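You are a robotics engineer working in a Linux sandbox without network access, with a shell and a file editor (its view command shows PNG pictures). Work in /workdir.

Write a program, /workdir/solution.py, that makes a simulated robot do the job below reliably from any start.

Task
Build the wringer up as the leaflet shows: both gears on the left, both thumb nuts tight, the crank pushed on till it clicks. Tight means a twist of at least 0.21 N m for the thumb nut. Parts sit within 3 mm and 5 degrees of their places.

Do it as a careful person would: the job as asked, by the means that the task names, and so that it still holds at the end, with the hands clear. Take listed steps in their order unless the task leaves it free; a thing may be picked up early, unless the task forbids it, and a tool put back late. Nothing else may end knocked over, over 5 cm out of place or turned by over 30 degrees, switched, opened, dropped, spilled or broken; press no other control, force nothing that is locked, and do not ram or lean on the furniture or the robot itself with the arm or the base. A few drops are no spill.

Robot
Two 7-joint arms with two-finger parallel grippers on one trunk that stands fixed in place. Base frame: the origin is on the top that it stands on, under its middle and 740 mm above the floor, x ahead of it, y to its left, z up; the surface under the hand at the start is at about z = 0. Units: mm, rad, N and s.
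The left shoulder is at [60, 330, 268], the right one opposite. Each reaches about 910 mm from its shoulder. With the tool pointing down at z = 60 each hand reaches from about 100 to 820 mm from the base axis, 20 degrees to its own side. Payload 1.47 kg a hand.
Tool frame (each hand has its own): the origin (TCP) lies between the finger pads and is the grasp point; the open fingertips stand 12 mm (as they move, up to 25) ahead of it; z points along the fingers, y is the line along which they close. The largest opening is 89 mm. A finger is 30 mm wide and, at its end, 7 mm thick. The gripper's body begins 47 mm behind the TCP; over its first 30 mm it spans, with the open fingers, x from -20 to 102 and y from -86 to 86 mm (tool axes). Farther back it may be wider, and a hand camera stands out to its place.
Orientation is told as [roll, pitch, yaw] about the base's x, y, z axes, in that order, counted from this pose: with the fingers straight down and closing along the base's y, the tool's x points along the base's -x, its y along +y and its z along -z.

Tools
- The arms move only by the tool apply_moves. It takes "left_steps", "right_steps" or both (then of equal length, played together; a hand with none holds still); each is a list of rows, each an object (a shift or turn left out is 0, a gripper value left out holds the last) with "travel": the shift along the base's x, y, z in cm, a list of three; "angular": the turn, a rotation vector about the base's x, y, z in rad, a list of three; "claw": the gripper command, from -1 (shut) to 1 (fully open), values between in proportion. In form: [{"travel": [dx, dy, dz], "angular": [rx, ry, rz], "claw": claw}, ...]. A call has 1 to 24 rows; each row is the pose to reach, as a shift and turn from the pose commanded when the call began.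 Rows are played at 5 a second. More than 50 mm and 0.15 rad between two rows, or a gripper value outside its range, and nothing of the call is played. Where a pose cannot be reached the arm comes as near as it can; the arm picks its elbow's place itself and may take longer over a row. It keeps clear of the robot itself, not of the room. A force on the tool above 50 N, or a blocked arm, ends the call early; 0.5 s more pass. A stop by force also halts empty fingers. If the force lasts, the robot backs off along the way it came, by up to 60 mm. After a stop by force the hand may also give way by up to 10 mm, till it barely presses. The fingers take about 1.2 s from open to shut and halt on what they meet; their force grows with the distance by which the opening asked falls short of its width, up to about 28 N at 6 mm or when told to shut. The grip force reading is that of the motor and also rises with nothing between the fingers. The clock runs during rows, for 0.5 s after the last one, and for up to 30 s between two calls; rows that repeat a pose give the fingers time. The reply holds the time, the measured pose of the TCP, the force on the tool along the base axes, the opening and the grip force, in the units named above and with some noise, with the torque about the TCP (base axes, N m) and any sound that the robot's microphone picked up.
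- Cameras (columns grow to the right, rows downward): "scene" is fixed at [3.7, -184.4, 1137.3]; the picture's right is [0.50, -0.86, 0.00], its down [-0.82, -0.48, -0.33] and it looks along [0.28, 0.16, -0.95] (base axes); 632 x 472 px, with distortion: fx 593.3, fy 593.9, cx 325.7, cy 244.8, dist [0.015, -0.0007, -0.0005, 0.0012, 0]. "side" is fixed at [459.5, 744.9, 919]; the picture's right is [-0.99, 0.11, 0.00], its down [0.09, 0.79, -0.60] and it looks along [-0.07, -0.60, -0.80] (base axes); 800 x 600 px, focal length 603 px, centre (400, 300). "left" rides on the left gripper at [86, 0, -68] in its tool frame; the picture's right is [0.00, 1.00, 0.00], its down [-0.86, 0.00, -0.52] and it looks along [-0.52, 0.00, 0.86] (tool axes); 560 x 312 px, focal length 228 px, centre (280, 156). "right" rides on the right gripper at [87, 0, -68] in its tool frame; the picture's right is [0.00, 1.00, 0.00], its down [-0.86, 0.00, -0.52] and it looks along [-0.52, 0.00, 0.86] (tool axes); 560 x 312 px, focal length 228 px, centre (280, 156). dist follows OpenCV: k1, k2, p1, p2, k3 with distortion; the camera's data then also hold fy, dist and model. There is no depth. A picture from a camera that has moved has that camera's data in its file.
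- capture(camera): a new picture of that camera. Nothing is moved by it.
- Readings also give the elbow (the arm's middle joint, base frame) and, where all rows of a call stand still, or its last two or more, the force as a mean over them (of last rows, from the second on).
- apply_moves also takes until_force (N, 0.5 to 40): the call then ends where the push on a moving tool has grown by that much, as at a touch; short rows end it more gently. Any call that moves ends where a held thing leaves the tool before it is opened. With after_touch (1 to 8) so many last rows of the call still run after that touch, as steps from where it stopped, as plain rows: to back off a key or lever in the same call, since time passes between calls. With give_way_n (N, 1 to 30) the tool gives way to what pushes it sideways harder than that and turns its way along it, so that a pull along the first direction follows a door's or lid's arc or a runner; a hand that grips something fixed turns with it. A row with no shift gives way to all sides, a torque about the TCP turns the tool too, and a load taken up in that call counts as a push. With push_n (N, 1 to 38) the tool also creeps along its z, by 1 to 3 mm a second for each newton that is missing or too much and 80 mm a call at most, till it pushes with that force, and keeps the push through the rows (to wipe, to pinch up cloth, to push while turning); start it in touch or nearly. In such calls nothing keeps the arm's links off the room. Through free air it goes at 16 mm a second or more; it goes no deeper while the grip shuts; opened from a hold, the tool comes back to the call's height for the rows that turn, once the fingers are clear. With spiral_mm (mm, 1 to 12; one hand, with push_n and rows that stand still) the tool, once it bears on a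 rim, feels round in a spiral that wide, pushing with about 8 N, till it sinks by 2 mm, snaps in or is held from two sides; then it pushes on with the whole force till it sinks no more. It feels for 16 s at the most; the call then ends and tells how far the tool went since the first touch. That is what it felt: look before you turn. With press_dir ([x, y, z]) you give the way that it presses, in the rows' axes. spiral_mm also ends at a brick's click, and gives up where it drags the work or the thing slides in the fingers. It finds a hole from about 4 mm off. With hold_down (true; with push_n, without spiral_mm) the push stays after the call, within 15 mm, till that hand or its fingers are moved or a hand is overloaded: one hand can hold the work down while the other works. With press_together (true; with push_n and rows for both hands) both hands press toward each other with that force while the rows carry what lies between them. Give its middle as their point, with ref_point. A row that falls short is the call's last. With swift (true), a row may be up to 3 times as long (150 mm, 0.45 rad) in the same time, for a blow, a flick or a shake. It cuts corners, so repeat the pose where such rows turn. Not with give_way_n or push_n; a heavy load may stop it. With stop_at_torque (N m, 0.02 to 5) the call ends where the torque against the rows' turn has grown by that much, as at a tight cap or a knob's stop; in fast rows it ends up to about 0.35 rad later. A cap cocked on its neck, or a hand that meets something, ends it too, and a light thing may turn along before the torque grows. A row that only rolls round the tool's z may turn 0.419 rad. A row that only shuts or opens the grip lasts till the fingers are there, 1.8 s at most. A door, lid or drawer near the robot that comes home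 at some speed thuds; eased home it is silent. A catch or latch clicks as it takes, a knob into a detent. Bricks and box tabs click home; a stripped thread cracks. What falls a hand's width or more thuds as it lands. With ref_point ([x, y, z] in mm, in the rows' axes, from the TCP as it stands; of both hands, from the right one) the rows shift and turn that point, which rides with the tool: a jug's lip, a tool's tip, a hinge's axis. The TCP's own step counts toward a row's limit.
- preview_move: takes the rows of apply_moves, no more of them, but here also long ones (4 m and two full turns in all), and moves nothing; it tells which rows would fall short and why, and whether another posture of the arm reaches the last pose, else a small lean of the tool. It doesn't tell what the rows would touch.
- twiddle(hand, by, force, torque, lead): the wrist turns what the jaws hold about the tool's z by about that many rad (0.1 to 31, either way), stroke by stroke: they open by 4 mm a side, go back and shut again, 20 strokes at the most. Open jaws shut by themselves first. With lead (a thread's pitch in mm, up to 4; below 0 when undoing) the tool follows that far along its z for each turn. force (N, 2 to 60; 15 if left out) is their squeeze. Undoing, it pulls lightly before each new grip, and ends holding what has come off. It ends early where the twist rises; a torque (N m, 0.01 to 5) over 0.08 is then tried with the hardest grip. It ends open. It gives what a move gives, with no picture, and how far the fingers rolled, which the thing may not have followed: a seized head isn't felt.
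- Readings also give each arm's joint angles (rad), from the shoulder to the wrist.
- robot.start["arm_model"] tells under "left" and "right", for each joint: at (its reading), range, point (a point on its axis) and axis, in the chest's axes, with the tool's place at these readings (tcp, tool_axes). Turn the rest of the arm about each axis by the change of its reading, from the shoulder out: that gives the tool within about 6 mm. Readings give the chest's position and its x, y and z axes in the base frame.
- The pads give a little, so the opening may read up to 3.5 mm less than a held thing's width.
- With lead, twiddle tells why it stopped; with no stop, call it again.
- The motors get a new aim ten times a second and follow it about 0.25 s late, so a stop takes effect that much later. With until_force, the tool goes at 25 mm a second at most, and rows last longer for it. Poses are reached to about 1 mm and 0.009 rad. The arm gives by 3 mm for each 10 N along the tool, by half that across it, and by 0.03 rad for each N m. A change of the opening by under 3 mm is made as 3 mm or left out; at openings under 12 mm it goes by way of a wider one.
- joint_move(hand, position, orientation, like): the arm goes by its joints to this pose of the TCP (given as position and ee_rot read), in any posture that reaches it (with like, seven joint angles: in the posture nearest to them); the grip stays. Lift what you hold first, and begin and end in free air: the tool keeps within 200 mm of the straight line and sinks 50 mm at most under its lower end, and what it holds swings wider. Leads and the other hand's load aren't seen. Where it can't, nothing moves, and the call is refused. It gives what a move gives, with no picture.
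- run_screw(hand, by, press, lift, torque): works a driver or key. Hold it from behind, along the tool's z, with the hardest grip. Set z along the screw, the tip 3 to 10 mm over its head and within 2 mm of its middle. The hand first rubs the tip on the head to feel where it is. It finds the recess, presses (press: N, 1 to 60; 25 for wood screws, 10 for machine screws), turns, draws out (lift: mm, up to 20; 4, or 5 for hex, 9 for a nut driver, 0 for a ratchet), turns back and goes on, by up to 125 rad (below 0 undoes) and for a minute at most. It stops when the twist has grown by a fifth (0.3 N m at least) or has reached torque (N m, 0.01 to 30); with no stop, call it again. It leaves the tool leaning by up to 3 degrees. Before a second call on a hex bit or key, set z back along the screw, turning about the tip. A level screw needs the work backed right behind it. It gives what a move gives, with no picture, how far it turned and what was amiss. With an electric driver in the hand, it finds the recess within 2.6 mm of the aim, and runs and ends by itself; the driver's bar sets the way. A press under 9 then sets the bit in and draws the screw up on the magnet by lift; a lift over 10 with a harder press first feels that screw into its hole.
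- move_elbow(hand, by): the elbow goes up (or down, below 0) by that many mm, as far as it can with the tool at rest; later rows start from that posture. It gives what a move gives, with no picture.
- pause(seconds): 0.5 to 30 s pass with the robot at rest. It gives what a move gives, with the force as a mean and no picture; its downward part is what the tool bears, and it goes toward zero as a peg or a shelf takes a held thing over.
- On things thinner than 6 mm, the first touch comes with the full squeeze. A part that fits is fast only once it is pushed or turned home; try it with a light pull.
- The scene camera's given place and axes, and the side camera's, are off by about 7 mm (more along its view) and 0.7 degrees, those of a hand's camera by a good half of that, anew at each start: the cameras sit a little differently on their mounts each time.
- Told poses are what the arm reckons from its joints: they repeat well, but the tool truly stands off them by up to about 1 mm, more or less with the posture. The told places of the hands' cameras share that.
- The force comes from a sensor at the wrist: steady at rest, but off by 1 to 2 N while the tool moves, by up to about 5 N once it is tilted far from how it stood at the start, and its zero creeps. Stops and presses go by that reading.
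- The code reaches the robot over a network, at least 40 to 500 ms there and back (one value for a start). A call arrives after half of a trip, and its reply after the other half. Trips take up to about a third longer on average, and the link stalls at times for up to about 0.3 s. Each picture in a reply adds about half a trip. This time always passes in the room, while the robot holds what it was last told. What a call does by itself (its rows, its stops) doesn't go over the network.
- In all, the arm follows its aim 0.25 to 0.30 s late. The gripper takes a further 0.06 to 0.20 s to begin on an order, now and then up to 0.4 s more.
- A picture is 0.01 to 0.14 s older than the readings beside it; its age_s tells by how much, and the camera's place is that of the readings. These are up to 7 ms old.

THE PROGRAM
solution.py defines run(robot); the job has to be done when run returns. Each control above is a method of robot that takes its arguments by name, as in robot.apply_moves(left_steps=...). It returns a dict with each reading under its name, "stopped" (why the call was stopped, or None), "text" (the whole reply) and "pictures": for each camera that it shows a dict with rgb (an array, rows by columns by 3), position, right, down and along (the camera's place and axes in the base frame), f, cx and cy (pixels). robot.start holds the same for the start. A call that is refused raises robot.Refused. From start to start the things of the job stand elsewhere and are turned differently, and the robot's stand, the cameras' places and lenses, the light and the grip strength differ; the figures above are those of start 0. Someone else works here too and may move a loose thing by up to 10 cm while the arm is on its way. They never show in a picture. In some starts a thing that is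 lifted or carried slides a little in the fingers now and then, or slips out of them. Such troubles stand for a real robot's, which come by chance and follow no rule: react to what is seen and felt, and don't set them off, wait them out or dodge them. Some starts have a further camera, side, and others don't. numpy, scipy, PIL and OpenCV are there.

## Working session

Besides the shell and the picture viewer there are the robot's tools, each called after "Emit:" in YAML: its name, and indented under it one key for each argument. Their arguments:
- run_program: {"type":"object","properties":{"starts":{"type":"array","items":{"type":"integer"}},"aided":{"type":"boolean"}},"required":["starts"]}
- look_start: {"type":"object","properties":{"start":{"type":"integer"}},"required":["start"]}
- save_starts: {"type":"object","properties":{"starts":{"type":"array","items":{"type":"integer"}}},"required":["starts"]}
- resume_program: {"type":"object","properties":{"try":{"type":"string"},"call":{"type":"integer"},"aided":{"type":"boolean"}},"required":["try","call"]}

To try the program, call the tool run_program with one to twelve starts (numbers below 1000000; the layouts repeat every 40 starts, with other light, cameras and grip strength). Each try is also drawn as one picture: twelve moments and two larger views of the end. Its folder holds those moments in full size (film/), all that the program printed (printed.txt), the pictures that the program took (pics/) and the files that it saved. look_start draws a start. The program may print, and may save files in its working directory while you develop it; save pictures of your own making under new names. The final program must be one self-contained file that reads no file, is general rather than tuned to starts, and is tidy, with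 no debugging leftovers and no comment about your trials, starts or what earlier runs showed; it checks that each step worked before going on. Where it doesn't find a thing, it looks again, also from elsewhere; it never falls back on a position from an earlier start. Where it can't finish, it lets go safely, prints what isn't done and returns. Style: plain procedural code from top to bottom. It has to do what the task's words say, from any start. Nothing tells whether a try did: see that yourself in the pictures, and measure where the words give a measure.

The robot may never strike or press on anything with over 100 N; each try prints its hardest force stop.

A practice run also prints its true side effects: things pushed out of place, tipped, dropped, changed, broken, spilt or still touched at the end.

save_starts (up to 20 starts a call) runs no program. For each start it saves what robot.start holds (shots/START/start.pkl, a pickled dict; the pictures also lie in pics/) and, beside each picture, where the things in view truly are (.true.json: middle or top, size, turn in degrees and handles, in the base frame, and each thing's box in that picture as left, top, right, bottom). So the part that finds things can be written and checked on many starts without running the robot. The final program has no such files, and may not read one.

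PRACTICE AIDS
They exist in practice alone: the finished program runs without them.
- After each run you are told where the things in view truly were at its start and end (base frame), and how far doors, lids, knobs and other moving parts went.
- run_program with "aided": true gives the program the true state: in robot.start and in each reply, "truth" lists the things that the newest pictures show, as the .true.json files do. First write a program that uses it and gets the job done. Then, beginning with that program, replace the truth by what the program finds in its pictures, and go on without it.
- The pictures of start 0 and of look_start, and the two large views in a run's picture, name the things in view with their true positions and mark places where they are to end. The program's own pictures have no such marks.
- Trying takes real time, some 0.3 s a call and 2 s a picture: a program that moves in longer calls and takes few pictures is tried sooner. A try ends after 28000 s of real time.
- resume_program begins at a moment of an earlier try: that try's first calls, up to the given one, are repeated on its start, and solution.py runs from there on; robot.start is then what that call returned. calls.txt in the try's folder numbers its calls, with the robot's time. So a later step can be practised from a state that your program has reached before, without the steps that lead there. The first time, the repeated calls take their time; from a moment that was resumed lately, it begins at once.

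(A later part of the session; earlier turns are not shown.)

View /workdir/v/a.png

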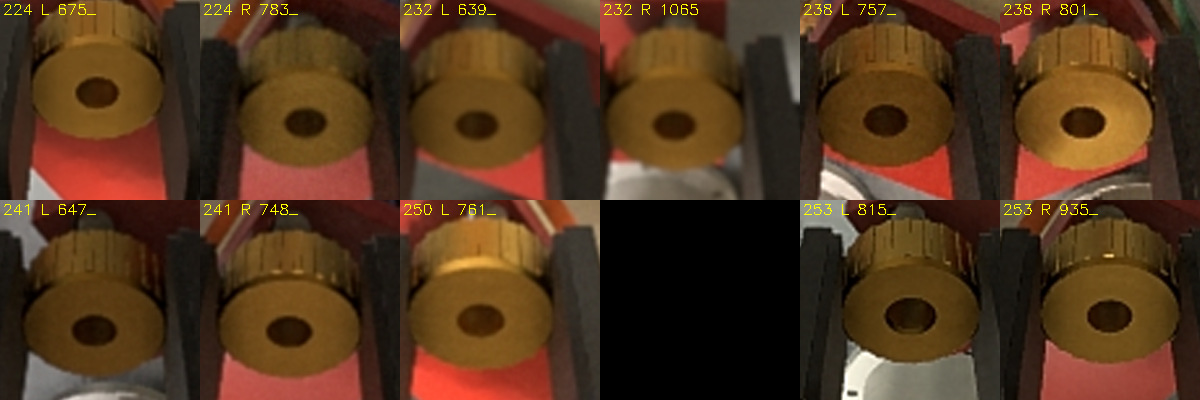

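```bash
cd /workdir && ls && wc -l src/*.py && cat src/60_fit.py
```

```text
J.npy
__pycache__
armfit.py
build.sh
c1.py
cal.pkl
carve.py
carve2.py
colstat.py
dev.py
drop.py
drop3.py
e.py
ed.py
exp.py
frameP.pkl
fv.py
grid.py
hist.py
jlog.py
kin0.py
leaf.py
lg.sh
lib.py
log.txt
maps.py
meas.py
mframe.py
mkres.py
mparts.py
o1.txt
o2.txt
pics
res.py
rp.py
runs
shots
show.py
sol_041.py
solution.py
src
src_bak1
src_bak2
src_bak3
src_bak4
src_bak5
src_bak6
start0
stats.py
stop.py
stop1.py
t_bound.py
t_cal.py
t_cal2.py
t_close.py
t_cr2.py
t_crank.py
t_crop.py
t_det.py
t_drop.py
t_fail.py
t_hit.py
t_lost.py
t_map.py
t_meas.py
t_mem.py
t_ortho.py
t_plan.py
t_plan0.py
t_route.py
t_spring.py
t_unused.py
t_view.py
t_x.py
t_y.py
tri.py
v
vox.pkl
x1.py
x2.py
x3.py
x4.py
x5.py
x6.py
x7.py
x_arm.py
x_nut.py
xlib.py
    44 src/00_head.py
   202 src/10_geom.py
   163 src/20_parts.py
   317 src/30_arm.py
   165 src/35_move.py
   350 src/40_see.py
   306 src/45_map.py
   346 src/50_hold.py
   361 src/60_fit.py
    56 src/70_run.py
  2310 total
# ---------------------------------------------------------------- fitting parts to the wringer

GRIP_LEEWAY = leeway((3, 0.5, 3), (0.7, 5, 0.7))
WATCHES = [*itertools.product((165, 220, 300, 420), (12, 30, 50)), (240, 72), (300, 72), (420, 72)]
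END_PLAY = 2.5
PITCH = 1.25
THREAD = 9
FEWEST_TURNS = 5
SLIPS = [shift(), shift(z=5), shift(x=5), shift(x=-5), turn(Y, 9), turn(Y, -9)]
SEARCH = [(0, 0), (0, 0), (1.5, 0), (-1.5, 0), (0.7, 1.3), (-0.7, -1.3), (-0.7, 1.3), (0.7, -1.3), (3.2, 0), (-3.2, 0)]


def near_frame(without):
    return [part for part in world.parts if part.fitted and part is not without] + [world.leaflet]


def fit_to_frame(views, part, guess, spread, reaches, pivot=None):
    """Fits a part from a guess on, with the frame as the measure of where the cameras are."""
    guessed = Record(shape=part.shape, pose=guess, hand=part.hand)
    return fit(views, guessed, spread, reaches, pivot, [world.frame], near_frame(part), (0.7, 0.1), (0.3, 0.03))


def measure_grip(part, hands):
    """Measures how the part sits in the fingers, as seen against the frame.

    Between the pads it can only have slid and turned; of a stubby part, the pictures tell little about the turn.
    """
    views, tool, slid = snap(*hands), tool_of(part.hand), part.grip @ invert(part.taken)
    stubby = np.max(part.shape.high - part.shape.low) < 40
    turned = turn(Y, np.degrees(np.arctan2(slid[0, 2], slid[2, 2])) * (0.5 if stubby else 1))
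    loose = GRIP_LEEWAY * np.repeat([1, 0.2 if stubby else 1], 3)

    def attempt(slip, spread, reaches):
        guess = tool @ slip @ shift(slid[0, 3], 0, slid[2, 3]) @ turned @ part.taken
        return fit_to_frame(views, part, guess, spread, reaches, tool)

    best = attempt(shift(), loose * [0.3, 1, 0.3, 1, 0.3, 1], (3, 3, 2))
    for slip in SLIPS[:1 if best.support > 0.8 else 4 if stubby else 6]:
        slipped = attempt(slip, loose, (7, 4, 3, 2))
        if slipped.support > max(best.support + 0.05, 0.45):
            best = slipped
    part.pose, part.grip, part.support = best.pose, invert(tool) @ best.pose, best.support


def information(view, part, pivot):
    edges = visible_edges(view, part, [world.frame, *near_frame(part)])
    rows = twist_rows(edges, pivot)
    return rows.T * (edges.weight * edges.contour * np.where(edges.tint == STEEL, 0.3, 1)) @ rows


def post_watcher(part, plan):
    """Brings the other hand's camera to where it adds most to what the holding hand's camera sees."""
    hand = part.hand
    company = claimed(hand, np.vstack([plan.track, joints_of(hand)]), hand_balls(part.width + 20, part))
    levers = np.array([np.hstack([np.eye(3), np.cross(corner, np.eye(3))])
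                       for corner in carry(part.grip, corners(part.shape))])
    held = {stop: Record(shape=part.shape, pose=plan.path[stop] @ part.grip) for stop in (0, 2)}
    plans = aims(OTHER[hand], middle(held[2]), WATCHES, company)
    costs = 0.1 * np.array([effort(watch) for watch in plans])
    for stop, weight in ((0, 0.15), (2, 0.5)):
        tool, holding = plan.path[stop], (hand, plan.track[stop])
        known = np.diag(GRIP_LEEWAY ** -2) + 0.3 * information(outlook(hand, holding), held[stop], tool)
        for index, watch in enumerate(plans):
            view = outlook(watch.hand, holding, (watch.hand, watch.track[0]))
            doubt = np.linalg.inv(known + information(view, held[stop], tool))
            costs[index] += weight * np.log(np.einsum("nij,jk,nik->", levers, doubt, levers))
    return go_to_any([plans[index] for index in np.argsort(costs)]) + [hand]


def line_up(part, step, twin, hands, stop, within):
    """Measures and corrects till the part stands in line at a stop, within so many mm."""
    for _ in range(3):
        measure_grip(part, hands)
        if part.support < 0.25 and is_large(part.kind):
            raise Setback(f"the {step.name} is not seen in the fingers")
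        if not hand_fits([tool_at(step, twin, part.grip, 0)], hand_balls(part.width), obstacles(), -4):
            raise Setback(f"the {step.name} has slid too far in the fingers")
        target = tool_at(step, twin, part.grip, stop)
        glide(part.hand, target, 4, guard=8)
        if farthest(part.shape, target @ part.grip, part.pose) < within:
            return


def draw_back(part, step, twin, stop):
    """Takes a held part straight back to a stop."""
    way = world.frame.pose[:3, :3] @ step.way
    left = (tool_at(step, twin, part.grip, stop) - tool_of(part.hand))[:3, 3] @ way
    glide(part.hand, pose(way * left) @ world.commanded[part.hand], 8, guard=25)


def approach(part, step, twin, hands):
    """Takes a held part from clear of the frame to just before its entry."""
    for _ in range(3):
        line_up(part, step, twin, hands, step.stops[0], 8)
        if glide(part.hand, tool_at(step, twin, part.grip, step.stops[2]), 10, guard=8):
            return
        draw_back(part, step, twin, step.stops[0])
    raise Setback(f"the {step.name} touched before its entry")


def insert(part, step, twin, hands):
    """Takes a held part from before its entry to its release, under a force guard."""
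    hand, axes = part.hand, world.frame.pose[:3, :3]
    way = axes @ step.way
    for along, across in SEARCH:
        line_up(part, step, twin, hands, step.stops[2], 2.5)
        offset = tool_of(hand)[:3, :2] @ [along, across]
        offset = pose(offset - offset @ way * way)
        if along or across:
            glide(hand, offset @ tool_at(step, twin, part.grip, step.stops[2]), 4, guard=8)
        glide(hand, offset @ tool_at(step, twin, part.grip, -0.3 * step.push), 5, guard=step.push or 8)
        if (tool_of(hand) - tool_at(step, twin, part.grip, 0))[:3, 3] @ way < step.short:
            if step.aside:
                glide(hand, pose(axes @ X * step.aside) @ world.commanded[hand], 1)
            return
        draw_back(part, step, twin, step.stops[2])
    raise Setback(f"the {step.name} did not go in")


def clicked():
    return "snap" in world.sounds or "click" in world.sounds


def shove(hand, travel, guard):
    """Pushes against a thing, and then eases off where the hand stands."""
    target = pose(travel) @ world.commanded[hand]
    glide(hand, target, 1.5, guard=guard)
    if not world.reading["stopped"]:
        world.commanded[hand] = target
        glide(hand, tool_of(hand))
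    world.commanded[hand] = tool_of(hand)


def press_hub(part, way, guard):
    """Lets go of the crank, presses on its hub with the shut fingertips and takes hold of it again."""
    hand, width, held = part.hand, part.width, world.commanded[part.hand]
    let_go(part, sure=True)
    set_opening(hand, width + 12)
    glide(hand, pose(40 * way) @ held, 10, guard=10)
    set_opening(hand, 0)
    edge = min(carry(held, np.array([(15.5, 0, fingertip(0)), (-15.5, 0, fingertip(0))])), key=lambda end: end @ way)
    touching = pose(carry(part.pose, -23 * Y) - edge) @ held
    glide(hand, pose(8 * way) @ touching, 6, guard=10)
    shove(hand, -32 * way, guard)
    glide(hand, pose(40 * way) @ held, 10)
    set_opening(hand, width + 12)
    glide(hand, held, 6, guard=8)
    if not shut_on(part, hand, width):
        part.sure = False
        raise Setback("the crank came off again")


def push_on(part, step, hands):
    """Pushes the crank on till it clicks."""
    way = world.frame.pose[:3, :3] @ step.way
    shove(part.hand, -24 * way, 30)
    for guard in (38, None, None):
        if not clicked():
            measure_grip(part, hands)
            press_hub(part, way, guard)
    if not clicked():
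        raise Setback("the crank did not click")


def crank_offset(part, seat, hands):
    """How far the crank is seen to stand inward of its seat, and by how many degrees it has swung."""
    views, spread = snap(*hands), leeway((0.7, 3, 0.7), (0.5, 6, 0.5))
    results = [fit_to_frame(views, part, seat @ turn(Y, swing), spread, (7, 4, 3, 2), seat)
               for swing in range(-42, 43, 14)]
    travel, spin = difference(np.eye(4), invert(seat) @ max(results, key=lambda result: result.support).pose)
    return np.clip(travel[1], -END_PLAY, END_PLAY), np.degrees(spin[1])


def hang_crank(part, step, hand, hands):
    """Turns the crank to and fro, which sets the pressure blocks upright, till it hangs straight amid its play."""
    seat = world.frame.pose @ step.seat
    held, inward, swing = invert(seat) @ world.commanded[hand], END_PLAY, 0
    for _ in range(4):
        glide(hand, seat @ held, 6, guard=8)
        set_opening(hand, 0)
        held = shift(y=-inward) @ held
        for angle in (-26, -swing):
            glide(hand, seat @ turn(Y, angle) @ held, 1, guard=20)
        set_opening(hand, part.width + 12)
        glide(hand, seat @ shift(y=-70) @ held, 10, guard=15)
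        inward, swing = crank_offset(part, seat, hands)
        if abs(inward) < 1.3 and abs(swing) < 2:
            return


def centre_on_nut(hand, step, height):
    """Sets the open jaws squarely round a nut that stands so high over its seat."""
    if opening_of(hand) < 38:
        set_opening(hand, 42)
    tool = world.commanded[hand]
    upright = pose(tool[:3, 3], squared_up([tool[:3, 0] * [1, 1, 0], tool[:3, 1] * [1, 1, 0], -Z]))
    off = (world.frame.pose @ step.seat @ shift(z=height) @ NUT.grasps[0].pose - tool)[:3, 3]
    glide(hand, pose(off - np.clip(off, -0.6, 0.6)) @ upright, 4, guard=8)


def tighten(hand, step, height):
    """Runs a nut down from a height; tells whether it took the torque. One that binds early is backed off first."""
    turned, misses = max(THREAD - height, 0) / PITCH * 2 * np.pi, 0
    for torque in (0.3, 0.3, 0.3, 0.3, 0.3, 0.26, 0.26, 0.23):
        centre_on_nut(hand, step, max(THREAD - turned * PITCH / (2 * np.pi), 2))
        reply = act("twiddle", hand=hand, by=20.0, lead=PITCH, torque=torque)
        turned, stopped = turned + reply["fingers rolled"], reply["stopped"] or ""
        if "twist" in stopped and turned > FEWEST_TURNS * 2 * np.pi:
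            return True
        if "twist" in stopped:
            act("twiddle", hand=hand, by=-3.0, lead=-PITCH)
        misses += "nothing" in stopped
        if misses > 1 or turned > 100:
            break
    return False


def fit_at_seat(views, part, step):
    """Fits a part from its seat on, and from a little short of it; gives the best result."""
    results = [fit_to_frame(views, part, pose(step.way * lift) @ world.frame.pose @ step.seat, leeway(2, 3), (4, 3, 2))
               for lift in (0, 5, 10)]
    return max(results, key=lambda result: result.support + 0.08 * (result is results[0]))


def inspect(part, step, hands):
    """Raises a setback if a part that was let go is seen off its seat, or is missed there and found elsewhere."""
    views, seat = snap(*hands), world.frame.pose @ step.seat
    for looks_left in (2, 1, 0):
        best = fit_at_seat(views, part, step)
        part.pose, part.support = seat, best.support
        if (best.support > (0.55 if part.kind is BLOCK else 0.4)
                and farthest(part.shape, best.pose, seat) < (9 if part.kind is CRANK else 4.5)):
            return
        if looks_left:
            views += view_from(plan_look(middle(part), 240, 5, views))
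    seated = middle(part)
    part.fitted, part.sure = False, best.support > 0.55
    if part.sure:
        part.pose = best.pose
    else:
        with contextlib.suppress(Setback):
            find_again(part)
    if part.sure and (best.support > 0.55 or np.linalg.norm(middle(part) - seated) > 4):
        raise Setback(f"the {step.name} is not in its place")
    part.pose, part.fitted, part.sure = seat, True, True


def dropped_in(part, step):
    """Whether a part that left the hand over its seat is seen to have come down there, or a nut on its stud.

    If it has caught on the way instead, it is entered in the map as it hangs.
    """
    seat, views = world.frame.pose @ step.seat, []
    if step.kind is CRANK or part.pose is None or apart(part.pose, seat) > 1.5 * (part.pose - seat)[2, 3] + 10:
        return False
    for _ in range(3):
        views += view_from(plan_look(middle(new_part(part.kind, seat)) + 25 * Z, 260, 5, views))
    if not views:
        return False
    best = fit_at_seat(views, part, step)
    place = shift(z=np.clip((best.pose - seat)[2, 3], 0, THREAD + 3) if step.kind is NUT else 0) @ seat
    if best.support > 0.6 and farthest(part.shape, best.pose, place) < 3.5:
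        part.pose, part.sure = place, True
        return True
    if not part.sure:
        trials = [propped(views, new_part(part.kind, shift(z=lift) @ seat), 8) for lift in range(0, step.stops[0], 12)]
        found = propped(views, max(trials, key=lambda trial: trial.support), 30)
        if found.support > 0.72 and not is_known(found):
            part.pose, part.sure = found.pose, True
    return False


def offers_for(step):
    """Each hand and hold by which a step's part can be fitted, with the plans for that."""
    offers = [(hand, hold, plans) for hand in HANDS for hold in step.kind.grasps
              if (plans := fittings(hand, hold, step))]
    if not offers:
        raise Setback(f"no hand reaches the place of the {step.name}")
    return offers


def fetch(step):
    """Takes up a part for a step, so that it can be fitted; gives it and the plan for fitting it."""
    offers = offers_for(step)
    for relays_left in (3, 2, 1, 0):
        for part in unfitted(step.kind):
            if not part.sure:
                find_again(part)
        spares = [part for part in unfitted(step.kind) if over_frame(middle(part))] or unfitted(step.kind)
        choices = [(*pair, part) for part in spares if (pair := plan_transfer(part, part.pose, offers))]
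        best = min(choices, key=lambda choice: choice[0], default=None)
        if relays_left and not is_handy(best, offers):
            if any(relay(part, plan_relay(part, offers)) for part in spares):
                continue
            if best is None and any(relay(part, plan_rescue(part)) or drag(part) for part in spares):
                continue
        if best is None:
            break
        _, pick, plan, part = best
        pick_up(part, pick)
        return part, plan
    places = [middle(part) for part in spares if part.sure]
    for part in world.parts:
        if part.sure and not part.fitted and any(np.linalg.norm(middle(part) - place) < 150 for place in places):
            part.sure = False
    raise Setback(f"no way was found to bring the {step.name} to its place")


def leave(part, step, hands):
    """Takes the last of the hands away from a fitted part, and looks that over."""
    set_opening(hands[-1], part.width + 8)
    come_out(hands[-1])
    inspect(part, step, hands)


def finish_nut(part, step, hand, height):
    """Tightens a nut and leaves it. The other arm is parked first, as the turning hand swings wide."""
    with contextlib.suppress(Setback):
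        park(OTHER[hand])
    tight = tighten(hand, step, height)
    leave(part, step, [hand])
    if not tight:
        print(f"The {step.name} did not take its torque.")


def take_over(part, step):
    """Finishes a step whose part has dropped in by itself."""
    if step.kind is not NUT:
        part.fitted = True
        return
    plan = min((plan for *_, plans in offers_for(step) for plan in plans), key=effort)
    set_opening(plan.hand, 42)
    go_in(plan)
    glide(plan.hand, plan.path[-1], 10, guard=8)
    part.fitted, part.width = True, NUT.grasps[0].width
    finish_nut(part, step, plan.hand, (part.pose - world.frame.pose @ step.seat)[2, 3])


def do_step(step):
    for part in unfitted(step.kind):
        if dropped_in(part, step):
            take_over(part, step)
            return
    part, plan = fetch(step)
    go_in(plan)
    hands = post_watcher(part, plan)
    approach(part, step, plan.twin, hands)
    world.sounds = ""
    insert(part, step, plan.twin, hands)
    if step.kind is CRANK:
        push_on(part, step, hands)
    let_go(part, sure=True)
    part.fitted = True
    if step.kind is CRANK:
        hang_crank(part, step, plan.hand, hands)
    if step.kind is NUT:
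        finish_nut(part, step, plan.hand, THREAD)
    else:
        leave(part, step, hands)
```

```bash
cd /workdir && cat src/50_hold.py
```

```text
# ---------------------------------------------------------------- taking and putting down

# The tool's lean in degrees, how far the fingertips' lower corner then stands behind what they pinch, and a price.
LEANS = ((0, 15.5, 0), (20, 8.6, 0), (35, 3.4, 0), (50, -1.7, 0), (65, -6.9, 0),
         (12, 22, 1.5), (27, 15, 1.5), (42, 6, 1.5), (52, 3, 1.5), (62, 0.5, 1.5))


def chance_leans(count=50):
    """Rows like those of LEANS, drawn from all that still have the pads over what they pinch."""
    leans = world.dice.uniform(1, 68, count)
    farthest_back = np.minimum(31 * np.cos(np.radians(leans)) - 4, 7.5 / np.tan(np.radians(leans)))
    return np.column_stack([leans, world.dice.uniform(4 - leans / 6, farthest_back), np.zeros(count)])


def ways_down(tool):
    """The paths by which the tool may come to a grasp: aslant, from high above, or along its fingers."""
    up, back = unit(Z - tool[2, 1] * tool[:3, 1]), -tool[:3, 2]
    in_frame = over_frame(tool[:3, 3])
    slanted = [(up + back) / (up + back)[2] * height + 15 * up for height in (70, 25, 0)]
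    plumb = [(height + 15) * Z for height in (*np.arange(max(230 - tool[2, 3], 70), 30, -45), 25, 0)]
    endwise = [back * length + 2 * Z for length in ((90, 65, 40, 15) if in_frame else (130, 100, 70, 40, 15))]
    return [[pose(offset) @ tool for offset in (*way, 0 * Z)] for way in (slanted, plumb, endwise)[int(in_frame):]]


def path_to(plan, tool):
    """The path of a plan, moved so that it ends at this pose."""
    return [pose(stop[:3, 3] - plan.path[-1][:3, 3]) @ tool for stop in plan.path]


def leaning(plan):
    return 0.04 * np.degrees(np.arccos(min(-plan.path[-1][2, 2], 1)))


def reaches(hand, hold, part, lies):
    """The plans that bring the open hand round a part, for each of the poses in which it might lie."""
    things, plans = obstacles(part) + world.racks + world.unknown, []
    for lie in lies:
        for spare, gap, price in ((16, 5, 0), (11, 1.5, 1), (8, 0, 3), (6, -1.5, 8)):
            rows, tool = hand_balls(hold.width + spare), lie @ hold.pose
            paths = ways_down(tool) if hand_fits([tool], rows, things, gap) else []
            paths.sort(key=lambda path: -min(column_gap(path, rows).min(), COLUMN_GAP))
            path = next((path for path in paths if hand_fits(path, rows, things, gap)), None)
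            plan = path and posture(hand, path, rows, things, gap)
            if plan:
                plan.cost += price + leaning(plan) / 2 + (path is not paths[0])
                plans.append(Record(**vars(plan), hold=hold, opening=hold.width + spare, lie=lie))
                break
    return plans


def fittings(hand, hold, step):
    """The plans that bring a part, so held, to its place in the wringer."""
    things, plans = obstacles(*unfitted(step.kind)) + world.unknown, []
    for twin in step.kind.twins:
        path = [tool_at(step, twin, invert(hold.pose), stop) for stop in step.stops]
        plan = posture(hand, path, hand_balls(hold.width + 7), things, 0, spare=1.2 if step.kind is NUT else 0)
        if plan:
            plans.append(Record(**vars(plan) | {"cost": plan.cost + leaning(plan)}, twin=twin))
    return plans


def tool_at(step, twin, grip, stop):
    """Where the tool is when the part in it is so many mm short of its release."""
    return world.frame.pose @ pose(step.way * stop) @ step.release @ twin @ invert(grip)


def best_pair(firsts, seconds):
    """The cost of the two plans that go best together, and those plans; or None."""
    pairs = [(first.cost + second.cost + 0.25 * np.abs(first.track[0] - second.track[0]).max(), first, second)
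             for first in firsts for second in seconds]
    return min(pairs, key=lambda pair: pair[0], default=None)


def plan_transfer(part, lie, offers):
    """The best way to take a part that lies so and to fit it with the same grip, or None."""
    if lie[:3, :3] @ part.kind.ready @ -Z < 0.96:
        return None
    lies = [lie @ twin for twin in part.kind.twins]
    pairs = [best_pair(reaches(hand, hold, part, lies), plans) for hand, hold, plans in offers]
    return min(filter(None, pairs), key=lambda pair: pair[0], default=None)


def is_handy(pair, offers):
    """Whether such a way is not much more awkward than the fitting itself has to be."""
    return pair is not None and pair[0] < min(plan.cost for *_, plans in offers for plan in plans) + 7


def go_in(plan):
    """Moves to the start of a plan whose path leads in among things, and notes the way out."""
    go(plan)
    world.way_out[plan.hand] = plan.path


def come_out(hand):
    """Leaves by the way that the hand came in."""
    path, world.way_out[hand] = world.way_out[hand], None
    if path:
        way = unit(path[0][:3, 3] - path[-1][:3, 3])
        left = (path[0][:3, 3] - tool_of(hand)[:3, 3]) @ way
        if left > 30:
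            glide(hand, pose(18 * unit(path[-2][:3, 3] - path[-1][:3, 3])) @ world.commanded[hand], 8, guard=25)
        if left > 3:
            glide(hand, pose(way * ((path[0][:3, 3] - tool_of(hand)[:3, 3]) @ way)) @ world.commanded[hand], 14)


def lies_still(hand, part, reaches, least, within):
    """Fits a part to a new picture; tells whether it is within so many mm of its old place, or else hidden."""
    views, expected = showing(snap(hand), part), part.pose
    examine(views, part, reaches)
    if views and (part.support < least or apart(part.pose, expected) > within):
        part.pose = expected
        return False
    return True


def on_bottom(part, short):
    """Whether fingers that stopped so far above their grasp stand on the bottom of a pan that fell upside down."""
    return bool(part.kind is PAN and part.taken is not None and world.reading["stopped"] and 4 < short < 22)


def come_down(part, plan):
    """Brings the open fingers round a part, looking twice on the way; gives the tool pose that was aimed at."""
    hand, mapped = plan.hand, part.pose
    if lies_still(hand, part, (8, 5, 3, 2), 0.45, 8):
        plan.lie, seen = part.pose @ invert(mapped) @ plan.lie, part.pose
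        path = path_to(plan, plan.lie @ plan.hold.pose)
        if glide(hand, path[-3], 10, guard=7) and lies_still(hand, part, (4, 3, 2), 0.3, 4):
            part.pose = seen
            if all(glide(hand, stop, 10, guard=7) for stop in path[-2:]):
                return path[-1]
            if apart(tool_of(hand), path[-1]) < 3:
                glide(hand, shift(z=0.7) @ tool_of(hand))
                return path[-1]
            world.upturned |= on_bottom(part, (tool_of(hand) - path[-1])[2, 3])
    world.misses.append(plan)
    if "out of reach" in world.reading["text"]:
        raise Setback(f"the {hand} hand does not reach the {part.kind.name}")
    part.sure = False
    raise Setback(f"the {part.kind.name} does not lie as it was seen")


def shut_on(part, hand, width):
    """Shuts a hand on a part of this width; tells whether it is held."""
    set_opening(hand, 0)
    if not width - 4.5 < opening_of(hand) < width + 3:
        return False
    world.load[hand], part.hand, part.width = part, hand, opening_of(hand)
    return True


def can_rise(part, plan):
    """Whether a part that lies as in a plan stays clear of things on that plan's way out."""
    gaps = [from_things(new_part(part.kind, pose(share * (plan.path[0] - plan.path[-1])[:3, 3]) @ plan.lie),
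                        obstacles(part)) for share in np.linspace(0, 1, 16)]
    return min(gaps) > min(gaps[0], 0) - 1


def draw_clear(part, plan):
    """Slides a held part out from under what it would hit as it rises; gives the plan for where it then is."""
    for lie in [] if can_rise(part, plan) else slides(part):
        moved = lie @ invert(part.pose)
        for onward in reaches(plan.hand, plan.hold, part, [moved @ plan.lie]):
            if can_rise(part, onward):
                glide(plan.hand, shift(z=1.5) @ world.commanded[plan.hand])
                glide(plan.hand, moved @ world.commanded[plan.hand], 4, guard=12)
                world.way_out[plan.hand] = onward.path
                return onward
    return plan


def pick_up(part, plan):
    hand = plan.hand
    set_opening(hand, plan.opening)
    go_in(plan)
    tool = come_down(part, plan)
    if not shut_on(part, hand, plan.hold.width):
        part.sure = False
        world.misses.append(plan)
        set_opening(hand, plan.opening)
        raise Setback(f"the {part.kind.name} was not caught")
    part.taken = part.grip = shift(z=(tool - tool_of(hand))[:3, 3] @ tool[:3, 2]) @ invert(plan.hold.pose)
    part.home, world.upturned = plan, False
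    part.home = draw_clear(part, plan)
    come_out(hand)


def put_down(part, plan):
    hand = part.hand
    go_in(plan)
    path = path_to(plan, plan.lie @ invert(part.grip))
    if glide(hand, path[-2], 10, guard=6):
        glide(hand, shift(z=-3) @ path[-1], 3, guard=3)
    if not world.reading["stopped"] and apart(tool_of(hand), path[-1]) > 6:
        world.misses.append(plan)
        raise Setback(f"the {hand} hand does not reach down with the {part.kind.name}")
    let_go(part, sure=False)
    set_opening(hand, plan.opening)
    come_out(hand)
    if part.kind is not PAN or part.pose[2, 2] > 0.8:
        look_closely(middle(part) * [1, 1, 0], [part.kind])


def loose_holds(kind, lie, resting, leans=LEANS):
    """Ways to take a part that lies so, only to put it down resting so.

    Where the fingertips come down on the table first, a small part is let go that little way above it.
    """
    lying = Record(shape=kind.shape, pose=lie)
    ground = 0 if is_large(kind) else max(lowest(lying), 0)
    for (lean, behind, price), way, twin, (centre, closing, width) in itertools.product(
            leans, BOTH, kind.twins[:6] if kind.turns == 0 else [np.eye(4)], kind.pinches):
        centre, closing = carry(lie @ twin, np.array(centre)), (lie @ twin)[:3, :3] @ closing
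        if abs(closing[2]) < (0.6 if is_large(kind) else 0.3) and (lean or way > 0):
            level, angle = unit(closing * [1, 1, 0]), np.radians(lean)
            back = np.cross(level, Z) * way
            along = -np.cos(angle) * Z - np.sin(angle) * back
            corner = centre * [1, 1, 0] + back * behind + Z * max(centre[2] - 10, ground + 2)
            tips = corner - 15.5 * (np.cos(angle) * back - np.sin(angle) * Z)
            for side in BOTH if kind.turns or (tips - centre) @ along > -1 else ():
                tool = grasp(tips, side * level, along, width).pose
                lifts = [lift for lift in ((0,) if is_large(kind) else (0, 3, 5, 7, 9, 11))
                         if hand_fits([shift(z=lift) @ resting @ invert(lie) @ tool], hand_balls(width + 8), [], 0)]
                if lifts and hand_fits([tool], hand_balls(width + 11), [lying], -0.5):
                    awkward = lifts[0] / 2 + np.linalg.norm(centre - middle(lying)) / 40 + max(width - 70, 0)
                    yield Record(pose=invert(lie) @ tool, width=width, lift=lifts[0], price=price + awkward)


def free_lies(part, resting):
    """Poses on the open table, near the part and the frame, for a part that rests so."""
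    inner = cv2.erode(np.uint8(world.table), np.ones((41, 41), np.uint8), borderValue=0) > 0
    spots = map_cells(0)[::14, ::14][inner[::14, ::14]]
    things, rows = obstacles(part) + world.racks + world.unknown, balls(part.shape)
    spots = spots[(room(spots + 30 * Z, 0, things, 45) > 0) & (spots[:, 0] > 150) & (from_columns(spots) > 190)]
    order = np.linalg.norm(spots - middle(part), axis=1) + np.linalg.norm(spots - middle(world.frame), axis=1)
    for spot, angle in itertools.product(spots[np.argsort(order)[:40]], range(0, 360, 45)):
        lie = pose(spot) @ turn(Z, angle) @ resting
        if room(carry(shift(z=0.6) @ lie, rows[:, :3]), rows[:, 3], things, 25).min() > 0:
            yield lie


def takes(part, holds, lie):
    """Plans to take a part that lies so, by these holds and either hand."""
    return (plan for hold in holds for hand in HANDS for plan in reaches(hand, hold, part, [lie]))


def plan_put(part, resting, serves, leans=LEANS):
    """The plans to take a part by the easiest hold and to put it down, resting so, where that serves; or None."""
    ends = [part.pose] + [part.pose @ shift(z=part.shape.high[2]) @ turn(X, 180)] * (part.kind.turns == 0)
    picks = sorted((pick for lie in ends for pick in takes(part, loose_holds(part.kind, lie, resting, leans), lie)),
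                   key=lambda pick: pick.cost + pick.hold.price)[:12]
    lies, useless = list(free_lies(part, resting)) if picks else [], set()
    for pick, index in itertools.product(picks, range(len(lies))):
        puts = [] if index in useless else reaches(pick.hand, pick.hold, part, [shift(z=pick.hold.lift) @ lies[index]])
        if puts and puts[0].cost < pick.cost + 8:
            if serves(lies[index]):
                return pick, puts[0]
            useless.add(index)
    return None


def on_end(side):
    """The pose of a pan that stands on one end, leaning so that it falls on its bottom at the origin."""
    return shift(y=64 * side) @ rested(PAN, unit((0, side, -0.42)))


def plan_relay(part, offers):
    """The plans to put a part down ready for fitting, or else so that it can be turned so next; or None."""
    kind, lying, ready = part.kind, -part.pose[2, :3], rested(part.kind, part.kind.ready)
    upright, plans = lying @ kind.ready > 0.8, None

    def serves(lie):
        return (from_things(new_part(kind, lie), obstacles(part) + world.racks) > 15
                and is_handy(plan_transfer(part, lie, offers), offers))

    for resting in [rested(kind, lying)] if upright else map(on_end, BOTH) if kind is PAN else [ready]:
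        plans = plans or plan_put(part, resting, lambda lie: serves(lie @ invert(resting) @ ready))
    for down in sorted(kind.rests, key=lambda down: -down @ lying):
        onward = [] if plans or down @ kind.ready > 0.8 else list(loose_holds(kind, rested(kind, down), ready))
        if onward:
            plans = plan_put(part, rested(kind, down),
                             lambda lie: len(list(takes(part, onward, lie))) > len(onward) / 3)
    return plans


def plan_rescue(part):
    """The plans to take a part out of a tight spot in any way at all and to put it in the open; or None."""
    for leans in (LEANS, chance_leans(), chance_leans()):
        plans = plan_put(part, rested(part.kind, -part.pose[2, :3]), lambda lie: apart(lie, part.pose) > 80, leans)
        if plans:
            return plans
        if part.kind.turns == 0:
            part.pose = part.pose @ turn(Z, world.dice.uniform(0, 30))
    return None


def relay(part, plans):
    """Takes a part and puts it down again by a pair of plans; tells whether there were any."""
    if plans:
        pick_up(part, plans[0])
        put_down(part, plans[1])
    return plans is not None


def presses(part):
    """Ways to set the shut fingertips, or their lowest edge, just over the top of a part."""
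    points = carry(part.pose, hulls(part.shape).reshape(-1, 3))
    top = pose(points[points[:, 2] > points[:, 2].max() - 1.5].mean(0) + 4 * Z)
    for lean, roll, heading in itertools.product((0, 25, 45, 58, 70, 80), (0, 90, 270, 180), range(0, 360, 20)):
        tips = top @ turn(Z, heading) @ turn(Y, lean) @ pose(rotation=FINGERS_DOWN) @ turn(Z, roll)
        tool = tips @ shift(*np.sign(tips[2, :2].round(3)) * (15.5, 7.5), -fingertip(0))
        if lean or not roll:
            yield Record(pose=invert(part.pose) @ tool, width=0)


def slides(part):
    """The poses to which a part can slide along the ground, those with most room to take it first."""
    things, ends = obstacles(part) + world.racks + world.unknown, []
    holds = list(loose_holds(part.kind, part.pose, rested(part.kind, -part.pose[2, :3])))
    touching = min(from_things(part, things), 0) - 1
    for heading, length in itertools.product(range(0, 360, 30), (20, 40, 70)):
        lies = [pose(turn(Z, heading)[:3, 0] * far) @ part.pose for far in range(10, length + 1, 10)]
        if all(from_things(new_part(part.kind, lie), things) > touching for lie in lies):
            hands = [([lies[-1] @ hold.pose], hand_balls(hold.width + 14)) for hold in holds]
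            free = sum(column_gap(*hand)[0] > 5 and hand_fits(*hand, things, 1) for hand in hands)
            ends.append((length / 40 - free, lies[-1]))
    return [lie for _, lie in sorted(ends, key=lambda end: end[0])]


def drag(part):
    """Draws a part that can't be taken into more room, under the shut fingertips; tells whether it could."""
    plans = sorted(itertools.islice(takes(part, presses(part), part.pose), 14), key=lambda plan: plan.cost)
    for lie, plan in itertools.product(slides(part)[:8] if plans else [], plans):
        if reaches(plan.hand, plan.hold, part, [lie]):
            hand, travel = plan.hand, (lie - part.pose)[:3, 3]
            set_opening(hand, 0)
            go_in(plan)
            glide(hand, shift(z=-24) @ come_down(part, plan), 2, guard=4)
            glide(hand, shift(z=-1.5) @ world.commanded[hand])
            glide(hand, pose(travel) @ world.commanded[hand], 4, guard=18)
            glide(hand, shift(z=5) @ tool_of(hand))
            part.pose, part.sure = lie, False
            come_out(hand)
            return True
    return False
```

```bash
cd /workdir && cat src/00_head.py src/20_parts.py src/70_run.py
```

```text
"""Builds the bench wringer in the order of its leaflet.

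The hand cameras find the frame and the parts and fit solid models to their edges. One hand carries
each part to just above its place, both cameras measure it there against the frame, and it goes in
under a force guard. Lengths are in mm, poses are 4 x 4 matrices in the base frame.
"""
import contextlib
import functools
import itertools
from types import SimpleNamespace as Record

import cv2
import numpy as np
from scipy.ndimage import map_coordinates
from scipy.sparse.csgraph import shortest_path
from scipy.spatial.transform import Rotation

HANDS = ("left", "right")
OTHER = {"left": "right", "right": "left"}
X, Y, Z = np.eye(3)
FINGERS_DOWN = np.diag([-1.0, 1.0, -1.0])
WIDE_OPEN = 89.0
EDGE_STEP = 1.2
MAP_CELL = 2.5
WORK_SPAN = 570
BOTH = (1, -1)
PAIRS = list(itertools.product(BOTH, BOTH))
HOLE, STEEL, DARK, GREEN, BRASS, BLUE, RED, ORANGE, TAN, CREAM, WHITE = range(11)

world = Record()


class Setback(Exception):
    """A move or a step did not work out."""


class Loss(Setback):
    """A part is nowhere to be seen."""


class Refusal(Setback):
    """The robot declined a call, and nothing moved."""


# ---------------------------------------------------------------- the things of the job

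HALF_TURNS = [turn(Z, 0), turn(Z, 180)]
ROLLS = [turn(Y, angle) for angle in (0, 12, -12, 22, -22, 35, -35, 48, -48)]
ALL_TURNS = [turn(Z, angle) for angle in range(0, 360, 30)]


def fingertip(width):
    """How far the fingertips stand ahead of the TCP at this opening."""
    return np.sqrt(55 ** 2 - (width / 2 - 9) ** 2) - 30


@functools.cache
def gripper(width, camera=True):
    tip, pad = fingertip(width), width / 2
    swing = np.arcsin((pad - 9) / 55) + 0.42
    pieces = []
    for side in BOTH:
        root, joint = np.array([pad + 11, tip - 45]), np.array([pad + 26, tip - 61])
        knuckle = np.array([35 + 51 * np.sin(swing), -91 + 51 * np.cos(swing)])
        pieces += [box(-15.5, 15.5, side * pad, side * (pad + 7.5), tip - 39, tip, DARK),
                   box(-8.5, 8.5, side * (pad + 4), side * (pad + 13.5), tip - 45, tip - 10, DARK),
                   rod(0, side * root[0], root[1], 6.5, -13, 13, DARK)]
        pieces += [rod(0, side * y, z, 8, -8, 8, DARK)
                   for y, z in ((root + joint) / 2, joint, (joint + knuckle) / 2, knuckle)]
    pieces += [box(-21, 21, -52, 52, -59, -47, WHITE), box(-27, 27, -54, 54, -107, -53, WHITE),
               box(-38, 38, -50, 50, -165, -89, WHITE), box(-62, -32, -20, 20, -125, -83, DARK)]
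    if camera:
        pieces += [box(72, 108, -16, 16, -100, -63, DARK), box(36, 80, -10, 10, -132, -95, DARK)]
    return solid(pieces)


def grasp(tips, closing, approach, width):
    """A way to hold a part: the tool's pose in the part's axes, with the fingertips' middle at tips."""
    closing, approach = unit(closing), unit(approach)
    axes = np.column_stack([np.cross(closing, approach), closing, approach])
    return Record(pose=pose(np.asarray(tips) - approach * fingertip(width), axes), width=width)


def from_above(height, width, raised):
    """Grasps across y with the fingertips at a height: upright, and leaning with the tips raised by so much."""
    return [grasp((0, 0, height + raised * abs(side)), Y, 0.36 * side * X - Z, width) for side in (0, *BOTH)]


def along_y(x, z, width, *offsets):
    """Pinches across x, in the middle of a long part and so far to either side of it."""
    return [((x, y, z), X, width) for y in (0, *offsets, *(-offset for offset in offsets))]


def channel(height):
    """The four flanges by which a fork or a block rides on the posts."""
    return [box(a * 11, a * 18, b * 8, b * 11.5, 0, height, BRASS) for a, b in PAIRS]


def roller(tint, shaft_end):
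    return [rod(1, 0, 0, 18, -95, 95, tint), rod(1, 0, 0, 6, -shaft_end, 125, STEEL),
            rod(1, 0, 0, 18.5, 124, 134, STEEL)]


def kind(name, tint, pieces, grasps=(), count=1, rests=(), twins=HALF_TURNS[:1], turns=360, rack=0,
         pinches=(), ready=-Z):
    """A kind of thing, in the axes that it has in the wringer.

    grasps are those that can fit it. rests are the directions that can point down when it lies, from the
    usual one on, and ready is the one that it is fitted from. twins are the turns that leave it as it is,
    and turns is the range in degrees over which it looks different. rack is the height of its rack.
    pinches are the middle, the direction and the width of each pair of faces that the pads can hold.
    """
    return Record(name=name, tint=tint, shape=solid(pieces), grasps=list(grasps), count=count,
                  rests=[unit(down) for down in rests or [-Z]], twins=twins, turns=turns, rack=rack,
                  pinches=list(pinches), ready=ready)


FRAME = kind("frame", GREEN, [box(-62, 62, -126, 126, 0, 10, GREEN)] + [
    piece for s in BOTH for piece in (
        box(-27, 27, s * 103, s * 117, 9, 76, GREEN), box(-25, 25, s * 91.5, s * 95.5, 9, 15, GREEN),
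        box(s * 43.5, s * 47.5, -60, 60, 9, 15, GREEN), rod(2, 20, s * 110, 4, 159, 182, STEEL),
        rod(2, -20, s * 110, 4, 159, 173, STEEL))] + [
    piece for a, s in PAIRS for piece in (
        box(a * 13, a * 27, s * 103, s * 117, 75, 160, GREEN), box(a * 26, a * 76, s * 103, s * 117, 74, 88, GREEN),
        rod(2, a * 58, s * 110, 3, 87, 100, STEEL))])
LEAFLET = kind("leaflet", WHITE, [box(0, 3, -210, 210, 0, 299, WHITE)], rests=[(0.47, 0, -0.883)])
# The stand is kept clear of as a whole, unless a part may have got in at its open sides.
LEAFLET_STAND = solid([box(-4, 170, -213, 213, -4, 303, WHITE)])
OPEN_STAND = solid([box(-4, 7, -213, 213, -4, 303, WHITE), box(-4, 170, -135, 135, -4, 303, WHITE)])
CRADLE = solid([box(-27, 27, s * 52, s * 68, -30, 0, DARK) for s in BOTH] + [box(-37, 37, -70, 70, -30, -25, DARK)])
RACK = solid([box(-36, 36, s * 58, s * 76, -12, -0.5, DARK) for s in BOTH] + [box(-36, 36, -70, 70, -12, -8, DARK)])

PAN = kind("drip pan", WHITE,
           [box(-41, 41, -89, 89, 0, 2.5, WHITE)] + [box(s * 39, s * 42, -90, 90, 0, 20, WHITE) for s in BOTH]
           + [box(-42, 42, s * 87, s * 90, 0, 20, WHITE) for s in BOTH],
           [grasp((40.5, -12 * s, 7.5), s * X, -Z, 3) for s in BOTH], twins=HALF_TURNS, turns=180,
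           pinches=[pinch for s in BOTH for pinch in (
               *along_y(s * 40.5, 13, 3, 55), ((0, s * 88.5, 13), Y, 3), ((0, s * 68, 10), X, 84))])
FORK = kind("bearing fork", BRASS,
            [box(-12, 12, -11.5, 11.5, 0, 6, BRASS)] + [box(s * 7, s * 12, -11.5, 11.5, 0, 50, BRASS) for s in BOTH]
            + channel(50), from_above(39.5, 23, 1), count=2, rests=[-Z, X, Y, Z], twins=HALF_TURNS,
            turns=180, pinches=[((0, 0, 25), Y, 23), ((0, 0, 25), X, 36), ((0, 0, 25), Z, 50)])
ROLLER_GRASPS = [grasp((0, -10 * s, -8), s * X, -Z, 36) for s in BOTH]
DRIVEN = kind("driven roller", ORANGE, roller(ORANGE, 143), ROLLER_GRASPS, twins=ROLLS, rack=12,
              pinches=along_y(0, 0, 36, 55))
TOP = kind("top roller", CREAM, roller(CREAM, 126), ROLLER_GRASPS, twins=ROLLS, rack=12,
           pinches=along_y(0, 0, 36, 55))
BLOCK = kind("pressure block", BRASS,
             [box(-12, 12, -11.5, 11.5, 0, 12, BRASS), rod(2, 0, 0, 4, 11, 22, STEEL)] + channel(12),
             from_above(6, 23, 1.5), count=2, rests=[-Z, X, Y, (0, 4, 3), (5, 0, 7)], twins=HALF_TURNS, turns=180,
             pinches=[((0, 0, 7), Y, 23), ((0, 0, 7), X, 36)])
SPRING = kind("pressure spring", BLUE, [rod(2, 0, 0, 7.9, 1.8, 16.2, BLUE), rod(2, 0, 0, 6.2, 0, 18, BLUE)],
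              from_above(10.5, 16.5, 0), count=2, rests=[-Z, X], twins=ALL_TURNS, turns=0,
              pinches=[((0, 0, 9), Y, 16.5), ((0, 0, 9), Z, 18)])
BAR = kind("top bar", RED,
           [box(-28, 28, -122, 122, 0, 10, RED)] + [rod(2, a * 20, s * 110, 5, -0.12, 10.12, HOLE) for a, s in PAIRS],
           [grasp((0, 0, 0), s * X, -Z, 56) for s in BOTH], turns=180, rack=12,
           pinches=along_y(0, 5, 56, 50, 95))
NUT = kind("thumb nut", BRASS, [rod(2, 0, 0, 13.7, 0, 13, BRASS), rod(2, 0, 0, 4, -0.12, 13.12, HOLE)],
           [grasp((0, 0, 3), Y, -Z, 27)], count=2, rests=[-Z, X], twins=ALL_TURNS, turns=0,
           pinches=[((0, 0, 6.5), Y, 27), ((0, 0, 6.5), Z, 13)])
BOARD = kind("feed board", TAN,
             [box(-21, 21, -122, 122, 0, 8, TAN)] + [rod(2, 0, s * 110, 4, -0.12, 8.12, HOLE) for s in BOTH],
             [grasp((0, y, 2 - y / 30), s * X, -y / 150 * Y - Z, 42) for s in BOTH for y in (0, 30)],
             count=2, rests=[-Z, (1, 0, -1.8), (-1, 0, -1.8)], turns=180, rack=12, pinches=along_y(0, 4, 42, 50, 100))
CRANK = kind("crank", RED,
             [rod(1, 0, 0, 12, -20.5, 0, RED), rod(1, 0, 0, 9.3, -23, -19.5, RED),
              box(-7.3, 7.3, -18.8, -5.8, -69, 0, RED), rod(1, 0, -69, 11.5, -19.5, -2, RED),
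              rod(1, 0, -69, 9.3, -45, -19, DARK), rod(1, 0, -69, 11.2, -67, -44, DARK),
              rod(1, 0, -69, 7, -69.5, -66, DARK)],
             [grasp((0, -1 - 15.5 * np.sin(lean) - 3, -4 * np.sin(lean)), X, (0, np.cos(lean), -np.sin(lean)), 24)
              for lean in (0.2, 0.35, 0.5)],
             rests=[X, -X, Y], ready=Y, pinches=[((0, -55, -69), Z, 23), ((0, -11, 0), X, 24)])
FAMILIES = [BOARD], [BAR], [DRIVEN], [TOP], [PAN], [CRANK], [FORK, BLOCK, NUT], [SPRING]
KINDS = sum(FAMILIES, [])


def step(name, kind, seat, clear, entry, way=Z, release=None, push=10, aside=0, short=2.5):
    """A step of the leaflet, in the frame's axes.

    The part is let go at release, which is its seat unless told. It comes there along the way, first
    stopping so many mm off to be clear of the frame, and again just before its entry. It is in when it is
    less than short from its release. Where it could settle to either side, it is then moved aside along x.
    """
    return Record(name=name, kind=kind, seat=seat, release=seat if release is None else release, way=way,
                  stops=(clear, (clear + entry) / 2, entry, entry / 2, 0), push=push, aside=aside, short=short)


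SIDES = (("left", 110), ("right", -110))
BOARD_LEAN = 24.5
STEPS = [
    step("drip pan", PAN, shift(0, 0, 10), 205, 12),
    *(step(f"{side} bearing fork", FORK, shift(0, y, 76), 135, 90) for side, y in SIDES),
    step("driven roller", DRIVEN, shift(0, 0, 88), 135, 52, aside=-0.7),
    step("top roller", TOP, shift(0, 0, 124), 100, 16, aside=1.2),
    *(step(f"{side} pressure block", BLOCK, shift(0, y, 130), 73, 28, release=shift(0, y, 138), push=0, aside=-2)
      for side, y in SIDES),
    *(step(f"{side} spring", SPRING, shift(-1, y, 142), 70, 22, push=4) for side, y in SIDES),
    step("top bar", BAR, shift(0, 0, 160), 52, 28),
    *(step(f"{side} thumb nut", NUT, shift(20, y, 170), 35, 9, release=shift(20, y, 179), push=5)
      for side, y in SIDES),
    *(step(f"{side} feed board", BOARD, shift(s * 58, 0, 88), 65, 10, turn(Y, s * BOARD_LEAN)[:3, 2],
           shift(s * 58, 0, 100) @ turn(Y, s * BOARD_LEAN) @ shift(z=-3), 0)
      for side, s in (("near", -1), ("far", 1))),
    step("crank", CRANK, shift(0, -126.5, 88), 60, 16, -Y, shift(0, -134, 88))]


# ---------------------------------------------------------------- the job

STEP_SECONDS = 3000


def free_hands():
    """Draws the hands back and puts what they hold where it was taken from."""
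    for hand in HANDS * 2:
        with contextlib.suppress(Setback):
            come_out(hand)
            if world.load[hand]:
                put_down(world.load[hand], world.load[hand].home)


def complete(step):
    patience, deadline = 16, world.reading["time"] + STEP_SECONDS
    while patience > 0 and world.reading["time"] < deadline:
        try:
            return do_step(step)
        except Setback as trouble:
            print(f"{step.name}: {trouble}")
            patience -= 8 if isinstance(trouble, Loss) else 1
            if patience < 14:
                world.leaflet.shape = OPEN_STAND
            free_hands()
            if any(world.load.values()):
                break
    raise Setback(f"the {step.name} could not be fitted")


def retire(hand):
    """Sets down what a hand still holds, below where it is, and parks the arm."""
    with contextlib.suppress(Setback):
        part = world.load[hand]
        if part:
            above = world.commanded[hand]
            glide(hand, shift(z=-above[2, 3]) @ above, 10, guard=4)
            let_go(part, sure=False)
            set_opening(hand, part.width + 10)
            glide(hand, above, 10, guard=15)
    with contextlib.suppress(Setback):
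        park(hand)


def run(robot):
    wake_up(robot)
    steps = list(STEPS)
    try:
        map_table()
        while steps:
            complete(steps[0])
            steps.pop(0)
    except Setback as trouble:
        print(f"Giving up: {trouble}. Not done: {', '.join(step.name for step in steps)}.")
    for hand in HANDS:
        retire(hand)
```

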